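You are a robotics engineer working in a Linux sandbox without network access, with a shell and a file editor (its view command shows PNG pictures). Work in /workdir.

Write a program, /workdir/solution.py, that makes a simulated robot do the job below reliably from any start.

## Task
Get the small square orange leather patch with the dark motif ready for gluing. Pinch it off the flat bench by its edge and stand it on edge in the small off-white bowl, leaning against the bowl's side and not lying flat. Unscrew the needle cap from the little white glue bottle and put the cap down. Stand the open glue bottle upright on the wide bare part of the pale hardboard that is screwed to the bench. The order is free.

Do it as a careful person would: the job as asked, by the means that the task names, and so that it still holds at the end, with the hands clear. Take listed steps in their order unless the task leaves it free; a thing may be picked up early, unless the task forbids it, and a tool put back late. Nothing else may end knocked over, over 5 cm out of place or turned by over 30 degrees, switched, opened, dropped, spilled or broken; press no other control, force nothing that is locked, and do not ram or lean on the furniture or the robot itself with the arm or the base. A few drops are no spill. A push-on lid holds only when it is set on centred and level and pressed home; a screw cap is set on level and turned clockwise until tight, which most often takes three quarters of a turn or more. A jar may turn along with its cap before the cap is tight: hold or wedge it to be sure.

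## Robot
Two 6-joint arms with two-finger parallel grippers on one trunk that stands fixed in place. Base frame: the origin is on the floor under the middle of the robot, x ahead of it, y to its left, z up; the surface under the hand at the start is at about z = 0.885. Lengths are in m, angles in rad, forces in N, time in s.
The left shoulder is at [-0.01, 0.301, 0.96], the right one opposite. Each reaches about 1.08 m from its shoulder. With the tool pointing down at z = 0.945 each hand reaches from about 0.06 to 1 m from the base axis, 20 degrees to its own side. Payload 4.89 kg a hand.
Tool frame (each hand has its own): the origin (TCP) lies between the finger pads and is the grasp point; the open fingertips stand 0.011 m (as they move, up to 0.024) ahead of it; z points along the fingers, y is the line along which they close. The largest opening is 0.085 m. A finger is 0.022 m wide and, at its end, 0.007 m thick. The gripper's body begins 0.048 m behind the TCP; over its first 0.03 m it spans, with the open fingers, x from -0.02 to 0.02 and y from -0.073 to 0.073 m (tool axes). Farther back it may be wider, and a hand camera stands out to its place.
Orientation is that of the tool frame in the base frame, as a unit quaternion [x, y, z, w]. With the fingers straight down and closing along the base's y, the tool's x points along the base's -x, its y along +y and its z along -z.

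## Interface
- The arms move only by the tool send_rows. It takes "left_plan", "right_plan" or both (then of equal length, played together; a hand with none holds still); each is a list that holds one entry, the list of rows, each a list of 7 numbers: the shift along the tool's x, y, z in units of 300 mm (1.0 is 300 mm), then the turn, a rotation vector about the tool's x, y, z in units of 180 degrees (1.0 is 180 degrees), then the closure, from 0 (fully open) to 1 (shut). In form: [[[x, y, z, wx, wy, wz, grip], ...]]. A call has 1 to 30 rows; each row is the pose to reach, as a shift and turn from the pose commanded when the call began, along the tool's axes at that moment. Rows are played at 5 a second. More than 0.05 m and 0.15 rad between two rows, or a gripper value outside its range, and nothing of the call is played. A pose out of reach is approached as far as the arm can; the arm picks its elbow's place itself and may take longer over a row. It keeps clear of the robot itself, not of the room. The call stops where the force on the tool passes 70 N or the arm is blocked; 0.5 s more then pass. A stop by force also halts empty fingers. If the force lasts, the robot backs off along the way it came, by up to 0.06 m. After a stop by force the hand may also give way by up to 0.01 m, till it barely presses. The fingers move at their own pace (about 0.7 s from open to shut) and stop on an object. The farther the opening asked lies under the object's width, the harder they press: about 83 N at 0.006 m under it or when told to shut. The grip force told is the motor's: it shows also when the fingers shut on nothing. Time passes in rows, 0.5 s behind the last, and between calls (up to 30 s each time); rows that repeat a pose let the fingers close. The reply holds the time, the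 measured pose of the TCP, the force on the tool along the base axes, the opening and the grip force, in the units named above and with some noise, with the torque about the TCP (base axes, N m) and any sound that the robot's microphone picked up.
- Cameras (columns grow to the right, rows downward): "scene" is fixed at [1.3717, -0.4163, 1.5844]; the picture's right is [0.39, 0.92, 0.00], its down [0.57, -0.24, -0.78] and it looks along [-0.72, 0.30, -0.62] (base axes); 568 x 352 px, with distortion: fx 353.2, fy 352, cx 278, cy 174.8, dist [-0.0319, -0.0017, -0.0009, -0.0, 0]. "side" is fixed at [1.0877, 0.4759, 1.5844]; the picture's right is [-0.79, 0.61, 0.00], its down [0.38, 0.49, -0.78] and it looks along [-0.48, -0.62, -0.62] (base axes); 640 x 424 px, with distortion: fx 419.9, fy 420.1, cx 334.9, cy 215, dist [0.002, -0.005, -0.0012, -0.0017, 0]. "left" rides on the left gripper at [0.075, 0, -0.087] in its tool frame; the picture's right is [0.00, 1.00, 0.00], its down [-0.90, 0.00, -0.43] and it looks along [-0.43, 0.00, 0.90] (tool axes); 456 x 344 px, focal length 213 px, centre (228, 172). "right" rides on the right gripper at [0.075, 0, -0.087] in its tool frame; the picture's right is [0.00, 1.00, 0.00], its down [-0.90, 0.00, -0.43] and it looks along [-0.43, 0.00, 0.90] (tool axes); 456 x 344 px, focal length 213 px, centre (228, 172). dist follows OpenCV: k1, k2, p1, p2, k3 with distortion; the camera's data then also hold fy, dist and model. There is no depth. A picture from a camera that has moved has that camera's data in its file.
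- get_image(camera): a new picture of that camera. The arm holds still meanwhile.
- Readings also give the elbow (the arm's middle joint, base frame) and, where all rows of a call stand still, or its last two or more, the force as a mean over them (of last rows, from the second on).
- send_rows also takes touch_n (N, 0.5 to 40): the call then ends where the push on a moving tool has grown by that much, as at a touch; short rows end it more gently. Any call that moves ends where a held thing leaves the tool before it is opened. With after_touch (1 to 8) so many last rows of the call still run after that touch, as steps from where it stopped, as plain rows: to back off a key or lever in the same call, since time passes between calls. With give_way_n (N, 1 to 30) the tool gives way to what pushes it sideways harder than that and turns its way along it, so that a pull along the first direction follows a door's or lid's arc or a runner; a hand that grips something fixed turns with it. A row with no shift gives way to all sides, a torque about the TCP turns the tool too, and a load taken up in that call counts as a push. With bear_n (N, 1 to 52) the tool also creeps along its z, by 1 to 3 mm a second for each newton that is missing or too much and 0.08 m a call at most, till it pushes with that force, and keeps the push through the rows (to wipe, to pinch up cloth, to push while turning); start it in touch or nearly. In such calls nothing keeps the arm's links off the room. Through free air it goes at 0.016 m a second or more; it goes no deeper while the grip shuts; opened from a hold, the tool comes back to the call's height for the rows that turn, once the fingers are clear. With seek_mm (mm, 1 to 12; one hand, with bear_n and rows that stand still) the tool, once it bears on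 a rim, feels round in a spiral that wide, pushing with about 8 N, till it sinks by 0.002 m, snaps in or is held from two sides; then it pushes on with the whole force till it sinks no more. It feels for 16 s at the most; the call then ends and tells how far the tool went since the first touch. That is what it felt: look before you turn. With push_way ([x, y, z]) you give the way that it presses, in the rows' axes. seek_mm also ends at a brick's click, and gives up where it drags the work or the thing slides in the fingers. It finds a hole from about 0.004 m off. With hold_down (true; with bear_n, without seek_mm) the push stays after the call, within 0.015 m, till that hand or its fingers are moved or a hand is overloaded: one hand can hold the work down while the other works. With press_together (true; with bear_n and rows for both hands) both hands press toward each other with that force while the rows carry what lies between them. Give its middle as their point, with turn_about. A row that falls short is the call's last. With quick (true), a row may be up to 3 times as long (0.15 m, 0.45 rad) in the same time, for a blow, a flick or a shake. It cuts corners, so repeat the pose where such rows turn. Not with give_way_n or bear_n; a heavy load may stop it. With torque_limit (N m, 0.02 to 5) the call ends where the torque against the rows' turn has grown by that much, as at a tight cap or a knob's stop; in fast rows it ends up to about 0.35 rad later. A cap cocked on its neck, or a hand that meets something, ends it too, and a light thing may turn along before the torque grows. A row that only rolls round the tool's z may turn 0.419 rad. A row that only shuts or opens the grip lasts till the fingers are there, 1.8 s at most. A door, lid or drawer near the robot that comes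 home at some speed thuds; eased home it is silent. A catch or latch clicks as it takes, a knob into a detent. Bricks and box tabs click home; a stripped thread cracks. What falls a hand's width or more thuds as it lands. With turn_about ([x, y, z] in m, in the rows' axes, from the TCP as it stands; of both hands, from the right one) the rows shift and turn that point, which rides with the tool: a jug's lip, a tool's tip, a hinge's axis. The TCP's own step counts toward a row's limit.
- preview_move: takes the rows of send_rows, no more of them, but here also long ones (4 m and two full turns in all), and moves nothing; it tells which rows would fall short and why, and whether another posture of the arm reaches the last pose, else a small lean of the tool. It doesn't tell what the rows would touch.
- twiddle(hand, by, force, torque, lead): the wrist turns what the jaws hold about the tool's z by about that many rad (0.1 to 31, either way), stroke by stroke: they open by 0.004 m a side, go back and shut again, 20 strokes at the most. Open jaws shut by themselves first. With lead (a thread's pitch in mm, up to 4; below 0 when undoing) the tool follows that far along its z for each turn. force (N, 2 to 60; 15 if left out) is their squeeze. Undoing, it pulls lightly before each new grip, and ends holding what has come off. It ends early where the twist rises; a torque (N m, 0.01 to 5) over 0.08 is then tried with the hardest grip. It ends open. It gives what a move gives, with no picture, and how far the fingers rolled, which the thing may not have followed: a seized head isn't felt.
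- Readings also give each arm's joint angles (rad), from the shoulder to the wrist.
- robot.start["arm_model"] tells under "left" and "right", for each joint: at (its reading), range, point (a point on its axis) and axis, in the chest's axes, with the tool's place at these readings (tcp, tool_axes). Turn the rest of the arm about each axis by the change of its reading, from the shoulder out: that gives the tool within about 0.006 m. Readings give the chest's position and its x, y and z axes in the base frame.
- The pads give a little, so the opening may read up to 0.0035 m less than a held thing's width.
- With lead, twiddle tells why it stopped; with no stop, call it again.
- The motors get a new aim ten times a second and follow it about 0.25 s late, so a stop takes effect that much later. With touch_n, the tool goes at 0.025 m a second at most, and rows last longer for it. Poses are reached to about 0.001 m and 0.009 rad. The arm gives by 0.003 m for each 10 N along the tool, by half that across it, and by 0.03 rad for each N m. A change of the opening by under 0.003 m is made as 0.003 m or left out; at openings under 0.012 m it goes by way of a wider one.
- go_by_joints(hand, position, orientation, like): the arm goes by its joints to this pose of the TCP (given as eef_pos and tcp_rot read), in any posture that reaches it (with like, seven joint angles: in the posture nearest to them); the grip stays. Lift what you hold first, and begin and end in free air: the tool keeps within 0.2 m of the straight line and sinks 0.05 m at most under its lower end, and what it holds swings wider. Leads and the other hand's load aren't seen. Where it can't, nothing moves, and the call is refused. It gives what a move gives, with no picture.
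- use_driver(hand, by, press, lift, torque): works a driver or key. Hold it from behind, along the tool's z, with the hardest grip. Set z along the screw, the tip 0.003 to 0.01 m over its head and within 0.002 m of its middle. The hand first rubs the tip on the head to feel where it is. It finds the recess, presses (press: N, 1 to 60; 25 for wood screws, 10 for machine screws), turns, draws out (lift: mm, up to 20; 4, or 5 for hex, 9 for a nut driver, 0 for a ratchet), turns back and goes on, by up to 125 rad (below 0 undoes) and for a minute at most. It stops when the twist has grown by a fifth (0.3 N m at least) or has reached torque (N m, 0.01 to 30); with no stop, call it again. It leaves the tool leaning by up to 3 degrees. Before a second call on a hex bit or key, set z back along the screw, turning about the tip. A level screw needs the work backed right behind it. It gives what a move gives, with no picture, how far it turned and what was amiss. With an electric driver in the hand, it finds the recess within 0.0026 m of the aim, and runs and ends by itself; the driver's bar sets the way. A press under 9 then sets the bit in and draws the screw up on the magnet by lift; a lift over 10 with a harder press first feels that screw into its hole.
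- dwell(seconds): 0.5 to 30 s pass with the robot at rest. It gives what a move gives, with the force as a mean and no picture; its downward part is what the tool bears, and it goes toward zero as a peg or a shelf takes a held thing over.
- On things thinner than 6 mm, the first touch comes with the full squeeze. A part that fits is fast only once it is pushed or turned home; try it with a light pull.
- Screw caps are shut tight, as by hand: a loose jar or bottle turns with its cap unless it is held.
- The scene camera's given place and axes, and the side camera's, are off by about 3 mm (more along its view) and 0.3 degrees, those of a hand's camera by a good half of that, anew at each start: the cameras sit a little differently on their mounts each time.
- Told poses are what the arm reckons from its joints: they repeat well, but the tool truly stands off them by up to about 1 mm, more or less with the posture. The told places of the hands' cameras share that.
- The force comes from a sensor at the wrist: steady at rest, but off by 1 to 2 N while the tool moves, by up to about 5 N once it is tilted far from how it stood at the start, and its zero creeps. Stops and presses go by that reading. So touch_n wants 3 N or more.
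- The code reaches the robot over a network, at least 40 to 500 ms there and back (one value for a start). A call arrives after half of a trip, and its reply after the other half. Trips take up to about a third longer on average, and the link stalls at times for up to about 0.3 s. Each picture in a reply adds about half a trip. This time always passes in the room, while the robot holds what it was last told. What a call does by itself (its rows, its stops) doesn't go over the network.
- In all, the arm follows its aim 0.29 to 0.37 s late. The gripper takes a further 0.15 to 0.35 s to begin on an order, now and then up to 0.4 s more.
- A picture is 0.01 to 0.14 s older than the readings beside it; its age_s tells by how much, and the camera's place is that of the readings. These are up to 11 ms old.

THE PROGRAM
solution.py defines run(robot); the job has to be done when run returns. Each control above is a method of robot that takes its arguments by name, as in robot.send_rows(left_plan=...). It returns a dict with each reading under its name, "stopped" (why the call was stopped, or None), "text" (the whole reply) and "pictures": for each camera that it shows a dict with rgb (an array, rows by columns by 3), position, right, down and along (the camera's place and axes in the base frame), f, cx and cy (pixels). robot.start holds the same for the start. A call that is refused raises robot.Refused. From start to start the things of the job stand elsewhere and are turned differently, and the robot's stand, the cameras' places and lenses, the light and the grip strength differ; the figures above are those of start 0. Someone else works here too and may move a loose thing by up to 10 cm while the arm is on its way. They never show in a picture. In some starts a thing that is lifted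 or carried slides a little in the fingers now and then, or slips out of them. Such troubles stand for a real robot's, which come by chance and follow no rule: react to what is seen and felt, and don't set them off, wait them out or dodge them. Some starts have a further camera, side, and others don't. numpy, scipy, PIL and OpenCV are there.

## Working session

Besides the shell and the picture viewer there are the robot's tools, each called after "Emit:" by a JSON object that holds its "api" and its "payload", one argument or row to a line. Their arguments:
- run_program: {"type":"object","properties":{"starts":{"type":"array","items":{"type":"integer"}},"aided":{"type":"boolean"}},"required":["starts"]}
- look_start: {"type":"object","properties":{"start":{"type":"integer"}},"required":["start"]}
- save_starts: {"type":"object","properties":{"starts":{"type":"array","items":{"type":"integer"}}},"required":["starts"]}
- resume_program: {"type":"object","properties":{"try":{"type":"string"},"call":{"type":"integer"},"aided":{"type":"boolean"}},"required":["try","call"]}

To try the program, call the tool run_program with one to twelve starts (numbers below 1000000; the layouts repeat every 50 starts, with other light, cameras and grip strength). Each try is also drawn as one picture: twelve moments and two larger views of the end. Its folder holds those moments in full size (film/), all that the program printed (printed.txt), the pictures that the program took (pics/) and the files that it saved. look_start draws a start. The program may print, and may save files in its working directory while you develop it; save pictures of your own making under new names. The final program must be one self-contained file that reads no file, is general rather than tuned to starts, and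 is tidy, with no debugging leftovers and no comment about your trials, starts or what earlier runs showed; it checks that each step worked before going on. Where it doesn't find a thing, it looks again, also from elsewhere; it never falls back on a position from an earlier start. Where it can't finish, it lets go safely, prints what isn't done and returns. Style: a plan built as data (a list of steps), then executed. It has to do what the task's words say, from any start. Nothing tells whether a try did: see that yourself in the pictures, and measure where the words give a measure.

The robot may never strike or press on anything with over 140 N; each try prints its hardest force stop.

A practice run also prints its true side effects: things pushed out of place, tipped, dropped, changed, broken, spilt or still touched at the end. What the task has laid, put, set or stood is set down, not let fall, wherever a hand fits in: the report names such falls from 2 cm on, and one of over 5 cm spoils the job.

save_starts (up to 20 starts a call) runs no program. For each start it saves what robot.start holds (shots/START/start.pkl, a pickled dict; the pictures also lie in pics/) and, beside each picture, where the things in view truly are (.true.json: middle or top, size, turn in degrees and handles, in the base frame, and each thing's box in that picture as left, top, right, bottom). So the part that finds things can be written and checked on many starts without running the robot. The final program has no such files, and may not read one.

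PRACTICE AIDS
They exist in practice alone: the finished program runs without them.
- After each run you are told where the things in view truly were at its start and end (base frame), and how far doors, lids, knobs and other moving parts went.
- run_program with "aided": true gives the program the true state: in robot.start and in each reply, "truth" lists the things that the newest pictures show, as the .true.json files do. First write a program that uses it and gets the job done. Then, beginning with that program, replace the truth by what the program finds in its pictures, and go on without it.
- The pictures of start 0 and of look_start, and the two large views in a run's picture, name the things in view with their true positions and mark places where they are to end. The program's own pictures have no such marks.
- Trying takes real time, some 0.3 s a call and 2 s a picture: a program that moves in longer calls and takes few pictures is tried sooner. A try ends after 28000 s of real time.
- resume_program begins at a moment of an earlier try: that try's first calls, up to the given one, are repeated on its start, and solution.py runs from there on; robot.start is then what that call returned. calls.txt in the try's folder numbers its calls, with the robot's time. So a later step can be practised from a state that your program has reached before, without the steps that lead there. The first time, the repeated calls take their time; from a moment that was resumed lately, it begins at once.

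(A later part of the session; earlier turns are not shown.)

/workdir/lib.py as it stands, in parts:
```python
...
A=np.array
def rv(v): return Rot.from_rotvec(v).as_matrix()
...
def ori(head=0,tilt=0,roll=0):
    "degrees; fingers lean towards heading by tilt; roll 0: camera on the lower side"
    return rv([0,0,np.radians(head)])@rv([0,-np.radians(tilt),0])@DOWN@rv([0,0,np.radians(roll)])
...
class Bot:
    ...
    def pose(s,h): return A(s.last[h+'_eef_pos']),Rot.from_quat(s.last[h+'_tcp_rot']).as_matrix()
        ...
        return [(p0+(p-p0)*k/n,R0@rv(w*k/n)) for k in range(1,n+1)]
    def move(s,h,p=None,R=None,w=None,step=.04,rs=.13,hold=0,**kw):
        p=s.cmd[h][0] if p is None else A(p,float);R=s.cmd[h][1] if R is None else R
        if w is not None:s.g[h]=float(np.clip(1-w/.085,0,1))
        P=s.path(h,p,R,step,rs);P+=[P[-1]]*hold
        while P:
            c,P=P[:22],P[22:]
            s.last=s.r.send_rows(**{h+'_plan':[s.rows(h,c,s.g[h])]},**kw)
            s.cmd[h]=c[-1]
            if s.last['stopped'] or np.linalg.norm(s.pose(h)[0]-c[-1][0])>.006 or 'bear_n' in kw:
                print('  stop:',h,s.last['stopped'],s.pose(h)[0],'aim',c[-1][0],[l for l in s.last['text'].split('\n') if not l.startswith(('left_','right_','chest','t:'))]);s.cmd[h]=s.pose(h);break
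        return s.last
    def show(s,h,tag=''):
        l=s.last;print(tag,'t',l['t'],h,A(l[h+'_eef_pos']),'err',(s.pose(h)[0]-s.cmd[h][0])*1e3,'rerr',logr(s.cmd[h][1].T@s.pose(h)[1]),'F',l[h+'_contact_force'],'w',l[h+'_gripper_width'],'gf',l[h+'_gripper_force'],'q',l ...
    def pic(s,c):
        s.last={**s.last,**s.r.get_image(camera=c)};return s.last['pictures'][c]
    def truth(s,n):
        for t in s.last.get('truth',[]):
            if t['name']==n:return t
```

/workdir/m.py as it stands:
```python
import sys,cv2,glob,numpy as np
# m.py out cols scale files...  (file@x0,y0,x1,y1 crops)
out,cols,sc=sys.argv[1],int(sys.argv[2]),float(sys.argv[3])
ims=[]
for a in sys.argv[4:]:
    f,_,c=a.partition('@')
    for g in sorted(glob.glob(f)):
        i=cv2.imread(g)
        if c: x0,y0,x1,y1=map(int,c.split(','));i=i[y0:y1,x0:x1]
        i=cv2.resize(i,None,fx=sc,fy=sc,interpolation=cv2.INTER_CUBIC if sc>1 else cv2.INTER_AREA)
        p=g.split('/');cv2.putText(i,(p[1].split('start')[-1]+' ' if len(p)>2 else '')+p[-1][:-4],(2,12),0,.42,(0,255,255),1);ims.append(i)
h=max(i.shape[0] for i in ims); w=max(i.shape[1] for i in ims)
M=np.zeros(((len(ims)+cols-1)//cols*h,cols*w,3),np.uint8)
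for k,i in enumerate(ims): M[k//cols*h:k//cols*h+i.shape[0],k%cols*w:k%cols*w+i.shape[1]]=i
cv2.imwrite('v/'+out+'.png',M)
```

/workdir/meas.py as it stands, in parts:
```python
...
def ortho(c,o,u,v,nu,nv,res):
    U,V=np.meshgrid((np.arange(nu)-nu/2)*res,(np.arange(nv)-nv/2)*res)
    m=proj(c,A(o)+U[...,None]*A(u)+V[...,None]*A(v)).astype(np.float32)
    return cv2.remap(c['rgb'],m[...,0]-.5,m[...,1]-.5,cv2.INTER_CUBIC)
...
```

View /workdir/v/a.png

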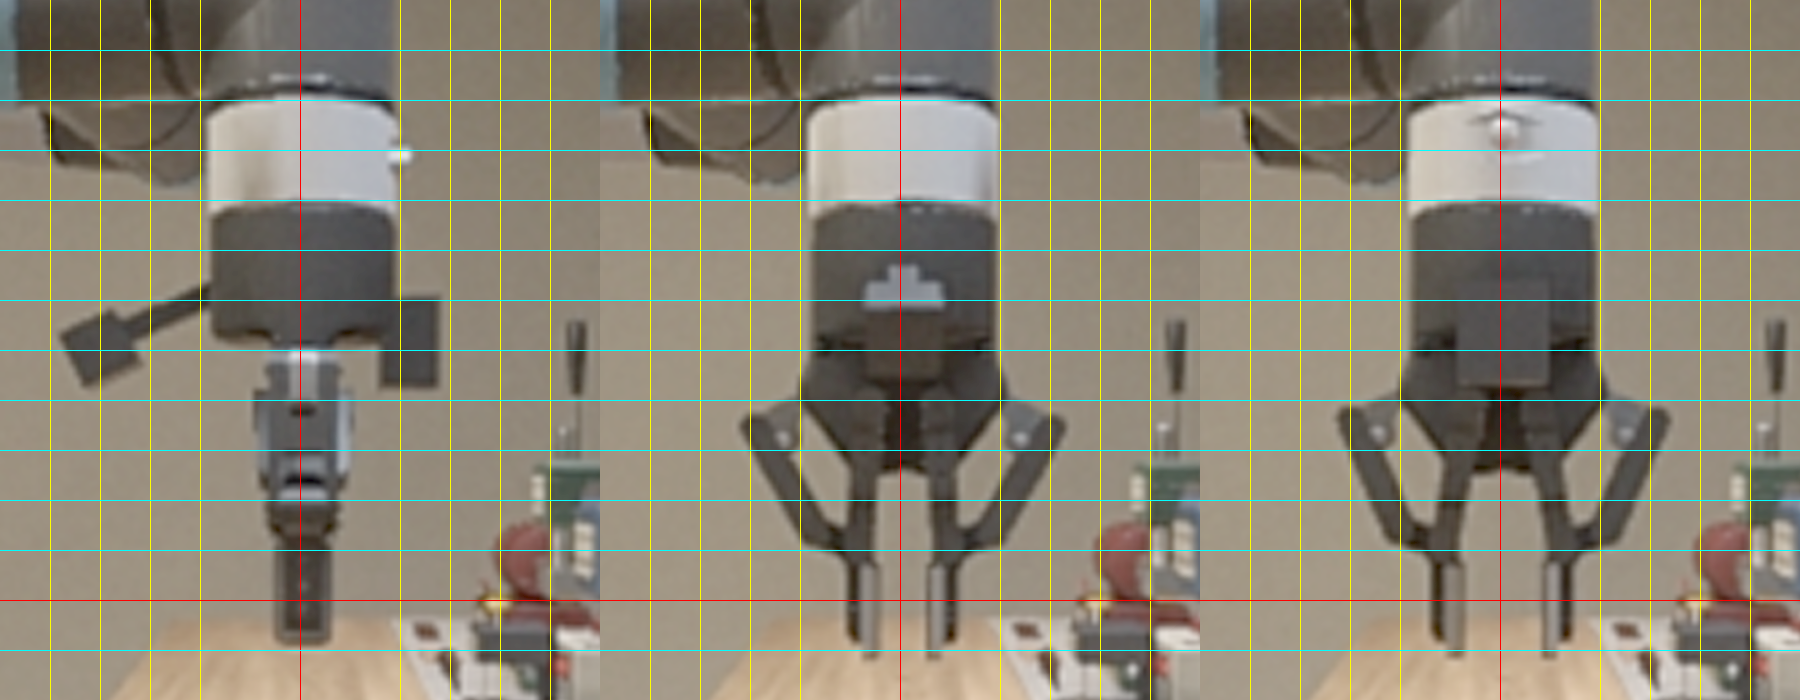

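```bash
cd /workdir
cat > geo.py <<'E'
from lib import *
from scipy.spatial import cKDTree
def box(x0,x1,y0,y1,b0,b1,d=2.):
    g=[np.linspace(a,b,max(2,int(abs(b-a)/d)+1)) for a,b in((x0,x1),(y0,y1),(-b0,-b1))]
    X=np.stack(np.meshgrid(*g,indexing='ij'),-1);m=np.ones(X.shape[:3],bool);m[1:-1,1:-1,1:-1]=False;return X[m]
def bar(a,b,hx,t):
    return np.vstack([box(-hx,hx,y-t,y+t,k-t,k+t,3) for y,k in np.linspace(a,b,14)])
def hand(w):
    h=w/2;L=[]
    F=np.vstack([box(-11,11,h,h+7,-23,-15),box(-11,11,h,h+12,-15,14),bar((h+7,16),(h+7,26),13,6),bar((h+7,28),(14,62),18,5),bar((h+27,27),(59+h*.12,69),8,5.5),bar((h+10,22),(h+27,27),12,5),bar((56,68),(30,88),8,6)])
    L+=[F,F*[1,-1,1],box(-19,19,-20,20,52,65),box(-19,19,-38,38,70,100),box(-56,-32,-18,18,85,121)]
    c=box(-12,12,-16,16,-12,12)@rv([0,-np.radians(25.4),0]).T+[80.5,0,-99];L.append(c)
    a,k=np.meshgrid(np.linspace(0,6.28,70),np.arange(100,240,3.));L.append(np.c_[38*np.cos(a.ravel()),38*np.sin(a.ravel()),-k.ravel()])
    return np.vstack(L)
if __name__=='__main__':
  H,C=hand(29),hand(26)
  for th,a,h in((45,14,20),(50,14,20),(50,14,24),(53,14,22),(55,14,22),(55,14,24)):
    R=ori(0,th);P=H@R.T+[0,0,h]-R[:,2]*a;T=cKDTree(P)
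    for lean in (0,10,20):
      for side in (0,180):
        o=[]
        for al in (0,20,40,60,90):
            Q=ori(180+al,lean,side);Q=ori(al,-lean,side);o.append(T.query(C@Q.T+[0,0,64]-Q[:,2]*18)[0].min().round())
        print(th,a,h,'floor',P[:,2].min().round(1),'lean',lean,'cam to holder' if side==0 else 'box to holder',A(o))
E
python3 geo.py
cat > e3.py <<'E'
def run(robot):
    b=Bot(robot)
    P=A([.518,-.207,.886]);D=A([.361,-.402,.891])
    R=ori(-3);c=P+[0.001,-.0005,0]+R[:,0]*.024
    b.move('right',c+[0,0,.06],R,w=.048)
    b.move('right',c+[0,0,.027],R)
    b.move('right',c+[0,0,.012],R,step=.001,touch_n=4);b.show('right','touch')
    b.move('right',b.cmd['right'][0]+[0,0,.0015],hold=2);b.show('right','up')
    b.move('right',w=.038);b.show('right','closed');b.pic('right')
    z0=b.pose('right')[0]
    b.move('right',b.cmd['right'][0]+[0,0,.03],step=.01);b.show('right','lift');b.pic('right');print(b.truth('square leather patch'))
    foot=R.T@(P-R[:,0]*.0245-z0);print('foot',foot)
    R=ori(-70,65,180);u=A([np.cos(np.radians(-70)),np.sin(np.radians(-70)),0])
    b.move('right',[.45,-.3,1.05],ori(110));b.show('right')
    tgt=D+u*.014-R@foot
    b.move('right',tgt+[0,0,.06],R);b.show('right');b.pic('right');b.pic('side');print(b.truth('square leather patch'))
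    b.move('right',tgt+[0,0,.008],R,step=.01);b.show('right');b.pic('right');print(b.truth('square leather patch'))
    b.move('right',tgt+[0,0,-.004],R,step=.001,touch_n=3);b.show('right');b.pic('right');print(b.truth('square leather patch'))
    b.move('right',w=.05);b.show('right');b.pic('right');print(b.truth('square leather patch'))
    b.move('right',b.cmd['right'][0]-R[:,2]*.05+[0,0,.02],step=.01);b.pic('right');b.pic('side');print(b.truth('square leather patch'),b.truth('dye dish'))
E
sed -i "s/if not l.startswith(('left_','right_','chest','t:'))/if not l.startswith(('left_','right_','chest','t:','stopped','left joints','right joints'))/" lib.py
cat lib.py e3.py > solution.py
```

```text
45 14 20 floor 5.9 lean 0 cam to holder [2. 0. 0. 0. 0.]
45 14 20 floor 5.9 lean 0 box to holder [2. 0. 0. 0. 0.]
45 14 20 floor 5.9 lean 10 cam to holder [3. 1. 0. 1. 0.]
45 14 20 floor 5.9 lean 10 box to holder [3. 1. 0. 1. 0.]
45 14 20 floor 5.9 lean 20 cam to holder [4. 1. 1. 0. 0.]
45 14 20 floor 5.9 lean 20 box to holder [4. 1. 1. 0. 0.]
50 14 20 floor 5.8 lean 0 cam to holder [6. 2. 3. 0. 0.]
50 14 20 floor 5.8 lean 0 box to holder [6. 2. 3. 0. 0.]
50 14 20 floor 5.8 lean 10 cam to holder [6. 2. 4. 3. 0.]
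50 14 20 floor 5.8 lean 10 box to holder [6. 2. 4. 3. 0.]
50 14 20 floor 5.8 lean 20 cam to holder [7. 3. 4. 3. 0.]
50 14 20 floor 5.8 lean 20 box to holder [7. 3. 4. 3. 0.]
50 14 24 floor 9.8 lean 0 cam to holder [6. 2. 1. 0. 0.]
50 14 24 floor 9.8 lean 0 box to holder [6. 2. 1. 0. 0.]
50 14 24 floor 9.8 lean 10 cam to holder [5. 2. 2. 2. 0.]
50 14 24 floor 9.8 lean 10 box to holder [5. 2. 2. 2. 0.]
50 14 24 floor 9.8 lean 20 cam to holder [5. 1. 3. 1. 0.]
50 14 24 floor 9.8 lean 20 box to holder [5. 1. 3. 1. 0.]
53 14 22 floor 7.8 lean 0 cam to holder [8. 2. 4. 1. 0.]
53 14 22 floor 7.8 lean 0 box to holder [8. 2. 4. 1. 0.]
53 14 22 floor 7.8 lean 10 cam to holder [7. 3. 5. 5. 0.]
53 14 22 floor 7.8 lean 10 box to holder [7. 3. 5. 5. 0.]
53 14 22 floor 7.8 lean 20 cam to holder [8. 4. 5. 5. 0.]
53 14 22 floor 7.8 lean 20 box to holder [8. 4. 5. 5. 0.]
55 14 22 floor 7.0 lean 0 cam to holder [9. 3. 5. 1. 0.]
55 14 22 floor 7.0 lean 0 box to holder [9. 3. 5. 1. 0.]
55 14 22 floor 7.0 lean 10 cam to holder [9. 4. 6. 6. 0.]
55 14 22 floor 7.0 lean 10 box to holder [9. 4. 6. 6. 0.]
55 14 22 floor 7.0 lean 20 cam to holder [9. 5. 6. 6. 0.]
55 14 22 floor 7.0 lean 20 box to holder [9. 5. 6. 6. 0.]
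55 14 24 floor 9.0 lean 0 cam to holder [9. 3. 4. 1. 0.]
55 14 24 floor 9.0 lean 0 box to holder [9. 3. 4. 1. 0.]
55 14 24 floor 9.0 lean 10 cam to holder [8. 3. 6. 5. 0.]
55 14 24 floor 9.0 lean 10 box to holder [8. 3. 6. 5. 0.]
55 14 24 floor 9.0 lean 20 cam to holder [9. 4. 5. 5. 1.]
55 14 24 floor 9.0 lean 20 box to holder [9. 4. 5. 5. 1.]
```

Emit:
{"api": "run_program", "payload": {
  "starts": [0],
  "aided": true
}}

```text
start 0: the program ran to its end; ended at 26 s after 21 calls; force stops 0; side effects: none; picture: runs/006_start0/film.png
truly, at the start (base frame, m): square leather patch middle [0.518, -0.206, 0.886], turned -45.0 degrees; dye dish middle [0.361, -0.402, 0.903], turned 79.0 degrees; glue bottle middle [0.988, 0.091, 0.923], turned -90.0 degrees; bare hardboard top [0.76, -0.425, 0.888], turned -90.0 degrees; lever punch ram middle [0.76, -0.675, 1.066], slid to -0.0 (shut 0.0, open 0.036); lever punch lever middle [0.788, -0.729, 1.221], turned to -0.0 degrees (shut 0.0, open 90.0); rosette tooling stamp middle [0.725, -0.556, 0.893], turned -90.0 degrees; luggage tag blank middle [0.705, -0.815, 0.887], turned -80.0 degrees; sandpaper piece middle [0.905, -0.512, 0.888], its own corners [[0.877, -0.504, 0.888], [0.899, -0.543, 0.888], [0.933, -0.518, 0.888], [0.911, -0.482, 0.888]], 100% lying open
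truly, at the end (base frame, m): square leather patch middle [0.518, -0.207, 0.886], turned -45.0 degrees; dye dish middle [0.361, -0.402, 0.903], turned 79.0 degrees; glue bottle middle [0.988, 0.091, 0.923], turned -90.0 degrees; bare hardboard top [0.76, -0.425, 0.888], turned -90.0 degrees; rosette tooling stamp middle [0.725, -0.556, 0.893], turned -90.0 degrees
truly, parts that move: lever punch ram slides from 0 (shut) to 36 (open) mm: -0 at the start, -0 to -0 on the way, -0 at the end; lever punch lever turns from 0 (shut) to 90 (open) degrees: -0 at the start, -0 to -0 on the way, -0 at the end
46 -0.2061  0.9076] err [ 0.   0.2 -0.2] rerr [0. 0. 0.] F [-0.1, 0.1, 0.4] w 0.0482 gf 0.0 q [0.178, 0.119, 0.0, 2.087, 2.204, 1.573, 0.232]
closed t 8.7 right [ 0.4947 -0.2061  0.9096] err [0.1 0.2 1.8] rerr [-0.0001 -0.002   0.    ] F [-0.8, 0.2, 4.7] w 0.0385 gf 1.3 q [0.178, 0.115, 0.0, 2.086, 2.201, 1.573, 0.232]
lift t 10.3 right [ 0.4949 -0.2062  0.9378] err [0.3 0.1 0. ] rerr [-0.0001 -0.002   0.    ] F [0.2, 0.0, -0.3] w 0.0385 gf 0.1 q [0.178, 0.073, 0.0, 2.044, 2.117, 1.573, 0.232]
{'name': 'square leather patch', 'centre': [0.518, -0.207, 0.886], 'size': [0.061, 0.063, 0.002], 'yaw': -45.0, 'tilt': 0, 'foot_top_z': [0.885, 0.887]}
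foot [-0.0478  0.0003  0.0236]
 t 14.3 right [ 0.4503 -0.3003  1.0502] err [ 0.3 -0.3  0.2] rerr [ 0.0028  0.0005 -0.0036] F [0.5, 0.2, -0.5] w 0.0385 gf 0.0 q [-0.038, -0.236, 0.0, 2.016, 1.785, 1.571, -1.96]
 t 16.8 right [ 0.3666 -0.4131  1.0041] err [ 0.9144  0.836  -0.2091] rerr [ 0.0049 -0.0083  0.0026] F [1.3, 0.5, 0.8] w 0.0385 gf 0.1 q [0.3, -0.222, 0.0, 2.578, 2.471, 2.693, -1.691]
{'name': 'square leather patch', 'centre': [0.518, -0.207, 0.886], 'size': [0.061, 0.063, 0.002], 'yaw': -45.0, 'tilt': 0, 'foot_top_z': [0.885, 0.887]}
 t 18.9 right [ 0.3661 -0.413   0.9523] err [ 0.4144  0.936  -0.0091] rerr [ 0.0034 -0.0081 -0.0002] F [1.6, 0.1, 1.3] w 0.0385 gf 0.0 q [0.302, -0.03, 0.0, 2.646, 2.723, 2.693, -1.688]
{'name': 'square leather patch', 'centre': [0.518, -0.207, 0.886], 'size': [0.061, 0.063, 0.002], 'yaw': -45.0, 'tilt': 0, 'foot_top_z': [0.885, 0.887]}
 t 22.4 right [ 0.3666 -0.413   0.9404] err [0.9144 0.936  0.0909] rerr [ 0.0034 -0.0081 -0.0002] F [1.3, -0.2, 1.0] w 0.0385 gf 0.0 q [0.3, 0.023, 0.0, 2.658, 2.789, 2.693, -1.689]
{'name': 'square leather patch', 'centre': [0.518, -0.207, 0.886], 'size': [0.061, 0.063, 0.002], 'yaw': -45.0, 'tilt': 0, 'foot_top_z': [0.885, 0.887]}
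 t 23.8 right [ 0.3666 -0.413   0.9405] err [0.9144 0.936  0.1909] rerr [ 0.0034 -0.0081 -0.0002] F [1.3, 0.0, 1.2] w 0.0504 gf 0.0 q [0.3, 0.023, 0.0, 2.658, 2.789, 2.693, -1.689]
{'name': 'square leather patch', 'centre': [0.518, -0.207, 0.886], 'size': [0.061, 0.063, 0.002], 'yaw': -45.0, 'tilt': 0, 'foot_top_z': [0.885, 0.887]}
{'name': 'square leather patch', 'centre': [0.518, -0.207, 0.886], 'size': [0.061, 0.063, 0.002], 'yaw': -45.0, 'tilt': 0, 'foot_top_z': [0.885, 0.887]} {'name': 'dye dish', 'centre': [0.361, -0.402, 0.903], 'size': [0.076, 0.074, 0.035], 'yaw': 79.0, 'tilt': 0, 'foot_top_z': [0.885, 0.92]}
```

```bash
cd /workdir; R=runs/006_start0/pics; head -c 900 runs/006_start0/printed.txt; ls $R | grep png | tr '\n' ' '; python3 m.py a 3 4.5 runs/005_start0/pics/018_right.png@160,170,300,300 runs/005_start0/pics/021_right.png@160,170,300,300 "$R/00[1-9]_*.png@160,170,300,300"
```

```text
  stop: right stopped in row 10 (right hand): the force on the tool changed by as much as was asked; the commanded pose now lies on the row's line, as far along as the tool got [ 0.4946 -0.2063  0.9063] aim [ 0.495  -0.2062  0.898 ] []
touch t 6.3 right [ 0.4946 -0.2063  0.9063] err [0. 0. 0.] rerr [0. 0. 0.] F [0.3, -0.2, 0.9] w 0.0482 gf 0.0 q [0.178, 0.12, 0.0, 2.087, 2.206, 1.573, 0.232]
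up t 7.6 right [ 0.4946 -0.2061  0.9076] err [ 0.   0.2 -0.2] rerr [0. 0. 0.] F [-0.1, 0.1, 0.4] w 0.0482 gf 0.0 q [0.178, 0.119, 0.0, 2.087, 2.204, 1.573, 0.232]
closed t 8.7 right [ 0.4947 -0.2061  0.9096] err [0.1 0.2 1.8] rerr [-0.0001 -0.002   0.    ] F [-0.8, 0.2, 4.7] w 0.0385 gf 1.3 q [0.178, 0.115, 0.0, 2.086, 2.201, 1.573, 0.232]
lift t 10.3 right [ 0.4949 -0.2062  0.9378] err [0.3 0.1 0. ] rerr [-0.0001 -0.002   0.    ] F [0.2, 0.0, -0.3] w 0.0385 gf 0.1 q [0.178, 0.073, 0.0, 2.044, 2.117,000_left.png 000_right.png 000_scene.png 000_side.png 007_right.png 009_right.png 013_right.png 014_side.png 016_right.png 019_right.png 021_right.png 023_right.png 024_side.png 
```

View /workdir/v/a.png

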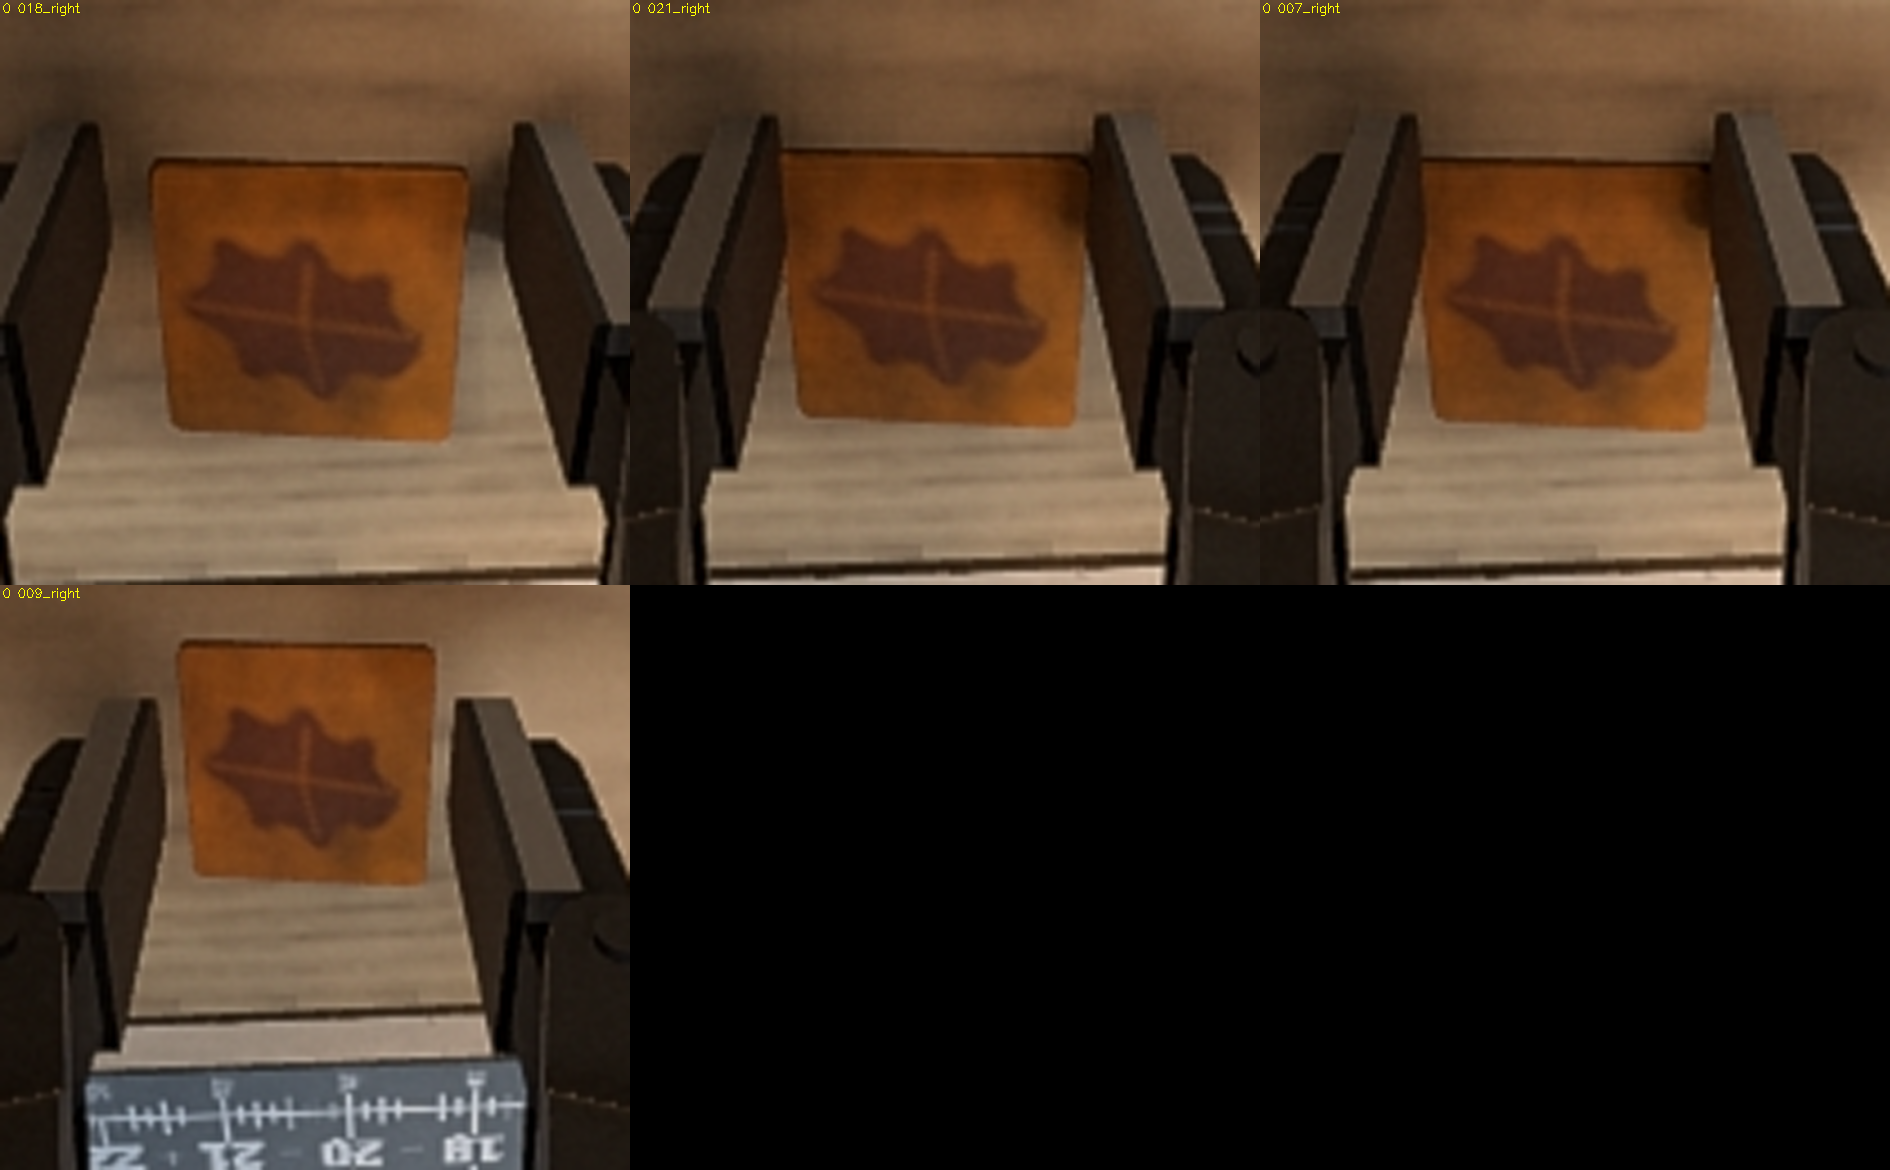

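```bash
cd /workdir; cat > e3.py <<'E'
def run(robot):
    b=Bot(robot);h='right'
    def T(): 
        b.pic(h);return b.truth('square leather patch')
    def S(tag):
        l=b.last;print('  ',tag,'z',l[h+'_eef_pos'][2],'F',l[h+'_contact_force'],'w',l[h+'_gripper_width'],'gf',l[h+'_gripper_force'])
    b.move(h,[.5,-.2,1.],ori(),w=.048)
    for off,dz,bear,w in ((.020,0,0,.039),(.024,0,0,.039),(.024,-.001,0,.039),(.024,0,5,.039),(.024,0,10,.039),(.0,0,5,.039)):
        t=T();P=A(t['centre']);R=ori(t['yaw']+42);c=P+R[:,0]*off;print('case',off,dz,bear,w)
        b.move(h,c+[0,0,.04],R,w=.048);b.move(h,c+[0,0,.025],R)
        b.move(h,c+[0,0,.012],R,step=.001,touch_n=4,quiet=1);S('touch')
        if dz:b.move(h,b.cmd[h][0]+[0,0,dz],hold=2);S('dz')
        if bear:
            b.move(h,hold=4,bear_n=bear,quiet=1);S('bear');b.move(h,w=w,hold=4,bear_n=bear,quiet=1)
        else:b.move(h,w=w)
        S('closed');z=b.pose(h)[0]
        b.move(h,z+[0,0,.015],step=.005);S('lift');t=T();print('  ',t['centre'],t['tilt'],t['yaw'],t['foot_top_z'])
        b.move(h,z+[0,0,.001],step=.005);b.move(h,w=.048);b.move(h,z+[0,0,.05])
E
sed -i "s/hold=0,\*\*kw/hold=0,quiet=0,**kw/; s/                print('  stop:'/                quiet or print('  stop:'/" lib.py
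cat lib.py e3.py > solution.py
```

```text
(no output)
```

Emit:
{"api": "run_program", "payload": {
  "starts": [0],
  "aided": true
}}

```text
start 0: the program ran to its end; ended at 75 s after 65 calls; force stops 0; side effects: none; picture: runs/007_start0/film.png
truly, at the start (base frame, m): square leather patch middle [0.518, -0.206, 0.886], turned -45.0 degrees; dye dish middle [0.361, -0.402, 0.903], turned 79.0 degrees; glue bottle middle [0.988, 0.091, 0.923], turned -90.0 degrees; bare hardboard top [0.76, -0.425, 0.888], turned -90.0 degrees; lever punch ram middle [0.76, -0.675, 1.066], slid to -0.0 (shut 0.0, open 0.036); lever punch lever middle [0.788, -0.729, 1.221], turned to -0.0 degrees (shut 0.0, open 90.0); rosette tooling stamp middle [0.725, -0.556, 0.893], turned -90.0 degrees; luggage tag blank middle [0.705, -0.815, 0.887], turned -80.0 degrees; sandpaper piece middle [0.905, -0.512, 0.888], its own corners [[0.877, -0.504, 0.888], [0.899, -0.543, 0.888], [0.933, -0.518, 0.888], [0.911, -0.482, 0.888]], 100% lying open
truly, at the end (base frame, m): square leather patch middle [0.517, -0.207, 0.886], turned -47.0 degrees; dye dish middle [0.361, -0.402, 0.903], turned 79.0 degrees; glue bottle middle [0.988, 0.091, 0.923], turned -90.0 degrees; bare hardboard top [0.76, -0.425, 0.888], turned -90.0 degrees; camouflage wallet blank middle [0.778, -0.154, 0.892], turned -104.0 degrees; leather pocket strip middle [0.765, 0.013, 0.894], turned -98.0 degrees; leather pocket strip middle [0.767, 0.012, 0.895], turned -98.0 degrees; leather pocket strip middle [0.756, 0.025, 0.892], turned -90.0 degrees; leather pocket strip middle [0.753, 0.034, 0.89], turned -86.0 degrees; grid mat middle [0.829, 0.0, 0.889], turned -90.0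 degrees; rosette tooling stamp middle [0.725, -0.556, 0.893], turned -90.0 degrees
truly, parts that move: lever punch ram slides from 0 (shut) to 36 (open) mm: -0 at the start, -0 to -0 on the way, -0 at the end; lever punch lever turns from 0 (shut) to 90 (open) degrees: -0 at the start, -0 to -0 on the way, -0 at the end
case 0.02 0 0 0.039
   touch z 0.9065 F [0.2, 0.0, 1.0] w 0.0482 gf 0.3
   closed z 0.9089 F [-0.5, 0.2, 6.5] w 0.0392 gf 0.3
   lift z 0.9235 F [0.1, 0.2, -0.5] w 0.0392 gf 0.0
   [0.518, -0.205, 0.886] 0 -45.0 [0.885, 0.887]
case 0.024 0 0 0.039
   touch z 0.9063 F [-0.2, 0.4, 0.7] w 0.0482 gf 0.1
   closed z 0.9088 F [-1.3, -0.1, 6.1] w 0.0396 gf 0.2
   lift z 0.9233 F [-0.2, 0.3, -0.7] w 0.0392 gf 0.0
   [0.518, -0.205, 0.886] 0 -46.0 [0.885, 0.887]
case 0.024 -0.001 0 0.039
   touch z 0.9064 F [-0.1, -0.2, 0.4] w 0.0482 gf 0.0
   dz z 0.9064 F [-0.5, -0.2, 2.8] w 0.0482 gf 0.1
   closed z 0.9089 F [-1.3, -0.6, 8.9] w 0.0385 gf 0.9
   lift z 0.9234 F [-0.3, 0.3, -0.3] w 0.0385 gf 0.0
   [0.518, -0.205, 0.886] 0 -46.0 [0.885, 0.887]
case 0.024 0 5 0.039
   touch z 0.9064 F [-0.2, 0.1, 0.8] w 0.0482 gf 0.1
   bear z 0.9064 F [-1.3, -0.2, 5.5] w 0.0482 gf 0.1
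   closed z 0.9091 F [-1.1, 0.1, 5.5] w 0.0396 gf 0.5
   lift z 0.9217 F [-0.1, 0.0, 0.1] w 0.0392 gf 0.0
   [0.518, -0.205, 0.886] 0 -46.0 [0.885, 0.887]
case 0.024 0 10 0.039
   touch z 0.9065 F [-0.2, 0.3, 0.6] w 0.0482 gf 0.1
   bear z 0.9064 F [-2.3, -0.5, 10.3] w 0.049 gf 2.4
   closed z 0.909 F [0.9, 0.6, 11.1] w 0.0389 gf 1.5
   lift z 0.9195 F [-0.4, 0.6, -0.3] w 0.0389 gf 0.1
   [0.517, -0.206, 0.886] 0 -47.0 [0.885, 0.887]
case 0.0 0 5 0.039
   touch z 0.9068 F [-0.1, 0.2, 0.7] w 0.0475 gf 0.4
   bear z 0.9067 F [-1.1, -0.1, 5.4] w 0.0475 gf 0.1
   closed z 0.9093 F [-0.8, 0.1, 5.3] w 0.0374 gf 0.2
   lift z 0.9225 F [-0.2, 0.7, 0.0] w 0.0374 gf 0.1
   [0.517, -0.207, 0.886] 0 -47.0 [0.885, 0.887]
```

```bash
cd /workdir; python3 - <<'E'
s=open('e3.py').read()
s=s.replace("((.020,0,0,.039),(.024,0,0,.039),(.024,-.001,0,.039),(.024,0,5,.039),(.024,0,10,.039),(.0,0,5,.039))","[(.018,-.002,0,w) for w in (.0435,.0425,.042,.0415,.041,.040)]+[(.018,0,25,.040),(.018,0,25,.036)]")
s=s.replace("S('touch')","z0=b.pose(h)[0][2]").replace(";S('dz')","").replace("S('closed')","S(f'closed {z0}')")
open('e3.py','w').write(s)
E
cat lib.py e3.py > solution.py
```

```text
(no output)
```

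Emit:
{"api": "run_program", "payload": {
  "starts": [0],
  "aided": true
}}

```text
start 0: the program ran to its end; ended at 106 s after 89 calls; force stops 0; side effects: none; picture: runs/008_start0/film.png
truly, at the start (base frame, m): square leather patch middle [0.518, -0.206, 0.886], turned -45.0 degrees; dye dish middle [0.361, -0.402, 0.903], turned 79.0 degrees; glue bottle middle [0.988, 0.091, 0.923], turned -90.0 degrees; bare hardboard top [0.76, -0.425, 0.888], turned -90.0 degrees; lever punch ram middle [0.76, -0.675, 1.066], slid to -0.0 (shut 0.0, open 0.036); lever punch lever middle [0.788, -0.729, 1.221], turned to -0.0 degrees (shut 0.0, open 90.0); rosette tooling stamp middle [0.725, -0.556, 0.893], turned -90.0 degrees; luggage tag blank middle [0.705, -0.815, 0.887], turned -80.0 degrees; sandpaper piece middle [0.905, -0.512, 0.888], its own corners [[0.877, -0.504, 0.888], [0.899, -0.543, 0.888], [0.933, -0.518, 0.888], [0.911, -0.482, 0.888]], 100% lying open
truly, at the end (base frame, m): square leather patch middle [0.526, -0.13, 0.886], turned -45.0 degrees; dye dish middle [0.361, -0.402, 0.903], turned 79.0 degrees; glue bottle middle [0.988, 0.091, 0.923], turned -90.0 degrees; bare hardboard top [0.76, -0.425, 0.888], turned -90.0 degrees; camouflage wallet blank middle [0.778, -0.154, 0.892], turned -104.0 degrees; leather pocket strip middle [0.765, 0.013, 0.894], turned -98.0 degrees; leather pocket strip middle [0.756, 0.025, 0.892], turned -90.0 degrees; leather pocket strip middle [0.767, 0.012, 0.895], turned -98.0 degrees; leather pocket strip middle [0.753, 0.034, 0.89], turned -86.0 degrees; grid mat middle [0.829, 0.0, 0.889], turned -90.0 degrees; rounded leather panel middle [0.745, 0.192, 0.896],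 turned -85.0 degrees; rounded leather panel middle [0.747, 0.197, 0.894], turned -83.0 degrees; rounded leather panel middle [0.736, 0.206, 0.893], turned -86.0 degrees; rounded leather panel middle [0.73, 0.213, 0.891], turned -89.0 degrees
truly, parts that move: lever punch ram slides from 0 (shut) to 36 (open) mm: -0 at the start, -0 to -0 on the way, -0 at the end; lever punch lever turns from 0 (shut) to 90 (open) degrees: -0 at the start, -0 to -0 on the way, -0 at the end
case 0.018 -0.002 0 0.0435
   closed 0.9065 z 0.9073 F [-1.4, -0.4, 8.2] w 0.041 gf 0.5
   lift z 0.9218 F [0.2, 0.0, -0.1] w 0.0443 gf 0.1
   [0.525, -0.133, 0.886] 0 -45.0 [0.885, 0.887]
case 0.018 -0.002 0 0.0425
   closed 0.9062 z 0.9083 F [-1.3, -0.4, 10.5] w 0.0418 gf 1.7
   lift z 0.9237 F [0.0, -0.2, -0.6] w 0.041 gf 0.1
   [0.525, -0.132, 0.886] 0 -46.0 [0.885, 0.887]
case 0.018 -0.002 0 0.042
   closed 0.9063 z 0.907 F [-0.7, 0.9, 6.3] w 0.0425 gf 0.8
   lift z 0.9225 F [-0.1, 0.0, -0.4] w 0.0425 gf 0.0
   [0.525, -0.131, 0.886] 0 -46.0 [0.885, 0.887]
case 0.018 -0.002 0 0.0415
   closed 0.9064 z 0.9077 F [-0.3, 0.9, 8.5] w 0.0421 gf 2.2
   lift z 0.9224 F [0.0, 0.1, -0.3] w 0.0418 gf 0.1
   [0.525, -0.13, 0.886] 0 -47.0 [0.885, 0.887]
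case 0.018 -0.002 0 0.041
   closed 0.9062 z 0.9075 F [-2.1, -0.6, 10.8] w 0.0418 gf 2.1
   lift z 0.9227 F [-0.1, 0.4, -0.2] w 0.041 gf 0.0
   [0.526, -0.13, 0.886] 0 -44.0 [0.885, 0.887]
case 0.018 -0.002 0 0.04
   closed 0.9062 z 0.9088 F [-1.4, -0.2, 9.6] w 0.04 gf 0.9
   lift z 0.9238 F [0.1, 0.5, -0.2] w 0.04 gf 0.1
   [0.526, -0.13, 0.886] 0 -44.0 [0.885, 0.887]
case 0.018 0 25 0.04
   bear z 0.9063 F [-5.3, -1.2, 24.2] w 0.049 gf 6.1
   closed 0.9066 z 0.9076 F [-4.1, 0.0, 26.0] w 0.0403 gf 5.5
  stop: right stopped in row 4 (right hand): the held thing left the tool; the commanded pose is now the measured one [ 0.5083 -0.1298  0.9109] aim [ 0.5087 -0.1291  0.9226] []
   lift z 0.9109 F [-0.2, 0.2, -0.5] w 0.0396 gf 0.0
   [0.526, -0.13, 0.886] 0 -45.0 [0.885, 0.887]
case 0.018 0 25 0.036
   bear z 0.9067 F [-1.8, 0.1, 25.7] w 0.0468 gf 8.1
   closed 0.9064 z 0.9092 F [-1.5, 0.0, 25.5] w 0.0349 gf 4.3
  stop: right stopped in row 4 (right hand): the held thing left the tool; the commanded pose is now the measured one [ 0.5082 -0.13    0.9132] aim [ 0.5097 -0.1289  0.9242] []
   lift z 0.9132 F [-0.2, 0.0, -0.4] w 0.0371 gf 0.1
   [0.526, -0.13, 0.886] 0 -45.0 [0.885, 0.887]
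```

```bash
cd /workdir; cat > e3.py <<'E'
def run(robot):
    b=Bot(robot);h='right'
    def T(): 
        b.pic(h);return b.truth('square leather patch')
    def S():
        l=b.last;return f"z {l[h+'_eef_pos'][2]} F {l[h+'_contact_force']} w {l[h+'_gripper_width']} gf {l[h+'_gripper_force']}"
    b.move(h,[.5,-.2,1.],ori(),w=.048)
    for yaw,ty,tx,w0,w,bear in ((0,0,0,.046,.0,15),(0,0,0,.046,.03,45),(0,25,0,.046,.039,0),(0,-25,0,.046,.039,0),(0,45,0,.046,.039,0),(92,0,0,.054,.046,10),(45,0,0,.07,.058,10),(-45,0,0,.07,.056,10),(0,0,0,.085,0,0)):
        T();b.move(h,[*b.truth('square leather patch')['centre'][:2],.96],ori(),quiet=1)
        t=T();P=A(t['centre']);R=ori(t['yaw']+42+yaw,ty)@rv([np.radians(tx),0,0]);c=P-R[:,2]*.022-R[:,0]*.011*np.sign(ty);print('case',yaw,ty,tx,w0,w,bear)
        b.move(h,c+[0,0,.02],R,w=w0);b.move(h,c+[0,0,.004],R)
        b.move(h,c+[0,0,-.015],R,step=.001,touch_n=4,quiet=1);z0=b.pose(h)[0][2]
        if bear:
            b.move(h,hold=4,bear_n=bear,quiet=1);b.move(h,w=w,hold=4,bear_n=bear,quiet=1)
        else:b.move(h,b.cmd[h][0]-[0,0,.001]);b.move(h,w=w)
        print('  ',z0,S());z=b.pose(h)[0];T()
        b.move(h,z+[0,0,.015],step=.005,quiet=1);t=T();print('  ',S(),t['centre'],t['tilt'],t['yaw'],t['foot_top_z'])
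        if t['centre'][2]>.89:b.move(h,z+[0,0,.002],step=.005,quiet=1)
        b.move(h,w=w0,quiet=1);b.move(h,z+[0,0,.05],quiet=1)
E
cat lib.py e3.py > solution.py
```

```text
(no output)
```

Emit:
{"api": "run_program", "payload": {
  "starts": [0],
  "aided": true
}}

```text
start 0: the program ran to its end; ended at 146 s after 122 calls; force stops 1, the hardest at 73 N; side effects: none; picture: runs/009_start0/film.png
truly, at the start (base frame, m): square leather patch middle [0.518, -0.206, 0.886], turned -45.0 degrees; dye dish middle [0.361, -0.402, 0.903], turned 79.0 degrees; glue bottle middle [0.988, 0.091, 0.923], turned -90.0 degrees; bare hardboard top [0.76, -0.425, 0.888], turned -90.0 degrees; lever punch ram middle [0.76, -0.675, 1.066], slid to -0.0 (shut 0.0, open 0.036); lever punch lever middle [0.788, -0.729, 1.221], turned to -0.0 degrees (shut 0.0, open 90.0); rosette tooling stamp middle [0.725, -0.556, 0.893], turned -90.0 degrees; luggage tag blank middle [0.705, -0.815, 0.887], turned -80.0 degrees; sandpaper piece middle [0.905, -0.512, 0.888], its own corners [[0.877, -0.504, 0.888], [0.899, -0.543, 0.888], [0.933, -0.518, 0.888], [0.911, -0.482, 0.888]], 100% lying open
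truly, at the end (base frame, m): square leather patch middle [0.518, -0.205, 0.886], turned -40.0 degrees; dye dish middle [0.361, -0.402, 0.903], turned 79.0 degrees; glue bottle middle [0.988, 0.091, 0.923], turned -90.0 degrees; bare hardboard top [0.76, -0.425, 0.888], turned -90.0 degrees; camouflage wallet blank middle [0.778, -0.154, 0.892], turned -104.0 degrees; leather pocket strip middle [0.765, 0.013, 0.894], turned -98.0 degrees; leather pocket strip middle [0.767, 0.012, 0.895], turned -98.0 degrees; leather pocket strip middle [0.756, 0.025, 0.892], turned -90.0 degrees; leather pocket strip middle [0.753, 0.034, 0.89], turned -86.0 degrees; grid mat middle [0.829, 0.0, 0.889], turned -90.0 degrees; rosette tooling stamp middle [0.725, -0.556, 0.893], turned -90.0 degrees
truly, parts that move: lever punch ram slides from 0 (shut) to 36 (open) mm: -0 at the start, -0 to -0 on the way, -0 at the end; lever punch lever turns from 0 (shut) to 90 (open) degrees: -0 at the start, -0 to -0 on the way, -0 at the end
case 0 0 0 0.046 0.0 15
   0.907 z 0.9109 F [0.0, 0.0, -0.2] w 0.0 gf 63.9
   z 0.9206 F [-0.4, 0.1, -0.4] w 0.0 gf 63.5 [0.518, -0.2, 0.886] 0 -45.0 [0.885, 0.887]
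case 0 0 0 0.046 0.03 45
   0.9067 z 0.9046 F [-2.4, -1.0, 11.7] w 0.0317 gf 2.2
   z 0.913 F [0.0, 0.3, -0.5] w 0.0281 gf 0.7 [0.519, -0.198, 0.886] 0 -45.0 [0.885, 0.887]
case 0 25 0 0.046 0.039 0
   0.9091 z 0.91 F [-0.3, 1.5, 6.2] w 0.0418 gf 18.6
   z 0.9253 F [0.3, -0.2, 1.3] w 0.0418 gf 18.5 [0.52, -0.198, 0.901] 0 -45.0 [0.9, 0.902]
case 0 -25 0 0.046 0.039 0
   0.9089 z 0.9101 F [0.0, 0.2, 3.1] w 0.0418 gf 18.4
   z 0.9253 F [-1.1, 0.3, -1.6] w 0.0418 gf 18.2 [0.52, -0.198, 0.901] 0 -45.0 [0.9, 0.902]
case 0 45 0 0.046 0.039 0
   0.9083 z 0.9088 F [-0.6, 0.8, 8.4] w 0.0418 gf 18.1
   z 0.9233 F [1.1, 0.0, 1.9] w 0.0418 gf 18.7 [0.52, -0.197, 0.901] 0 -45.0 [0.9, 0.902]
case 92 0 0 0.054 0.046 10
   0.9054 z 0.9065 F [1.6, 1.5, 8.4] w 0.049 gf 24.3
   z 0.9169 F [-0.4, 0.5, -0.1] w 0.049 gf 24.6 [0.519, -0.198, 0.897] 0 -40.0 [0.895, 0.898]
case 45 0 0 0.07 0.058 10
   0.9013 z 0.9067 F [0.3, -1.7, 8.7] w 0.0547 gf 3.1
   z 0.9141 F [-0.2, 0.3, -0.5] w 0.0583 gf 0.0 [0.519, -0.198, 0.886] 0 -40.0 [0.885, 0.887]
case -45 0 0 0.07 0.056 10
   0.9012 z 0.9071 F [0.1, -1.2, 10.7] w 0.0529 gf 2.8
   z 0.9135 F [0.0, 0.0, -0.6] w 0.0565 gf 0.4 [0.52, -0.196, 0.886] 0 -40.0 [0.885, 0.887]
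case 0 0 0 0.085 0 0
  stop: right None [ 0.5224 -0.1945  0.9103] aim [ 0.5196 -0.1956  0.8949] ['stops so far: 1, the hardest at 73 N']
   0.8959 z 0.9103 F [-0.2, 3.1, 33.7] w 0.0 gf 14.3
   z 0.9107 F [-0.4, 1.2, 2.9] w 0.0 gf 14.9 [0.518, -0.198, 0.886] 0 -40.0 [0.885, 0.887]
```

```bash
cd /workdir
cat > e3.py <<'E'
def run(robot):
    b=Bot(robot);h='right'
    def T(): 
        b.pic(h);return b.truth('square leather patch')
    def S(tag):
        t=T();l=b.last;print(tag,f"p {l[h+'_eef_pos']} F {l[h+'_contact_force']} w {l[h+'_gripper_width']} gf {l[h+'_gripper_force']}",t['centre'],t['tilt'],t['yaw'],t['foot_top_z'])
    b.move(h,[.5,-.2,1.],ori(),w=.05)
    t=T();P=A(t['centre']);hd=t['yaw']+42;R=ori(hd,45);u=A([np.cos(np.radians(hd)),np.sin(np.radians(hd)),0])
    c=P-u*.0175-R[:,2]*.0215-R[:,0]*.011
    b.move(h,c+[0,0,.03],R);S('above');b.move(h,c+[0,0,.004],R)
    b.move(h,c+[0,0,-.015],R,step=.001,touch_n=4,quiet=1);print(c);S('touch')
    b.move(h,b.cmd[h][0]-[0,0,.001]);b.move(h,w=.039);S('closed');z=b.pose(h)[0]
    foot=R.T@(P+u*.0245-z)
    b.move(h,z+[0,0,.05],step=.01);S('lift')
    D=A(b.truth('dye dish')['centre']);D[2]=.891
    R=ori(hd,-20);tgt=D-u*.014-R@foot
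    b.move(h,z+[0,0,.09],R);S('turned')
    b.move(h,tgt+[0,0,.05],R);S('over');b.pic('side')
    b.move(h,tgt+[0,0,.008],R,step=.01);S('in')
    b.move(h,tgt+[0,0,-.006],R,step=.001,touch_n=3);S('touch');print(tgt)
    b.move(h,w=.048);S('open')
    b.move(h,b.cmd[h][0]-R[:,2]*.05,step=.01);S('away');b.pic('side');print(b.truth('dye dish'))
    robot.dwell(seconds=10);S('later')
E
cat lib.py e3.py > solution.py
```

```text
(no output)
```

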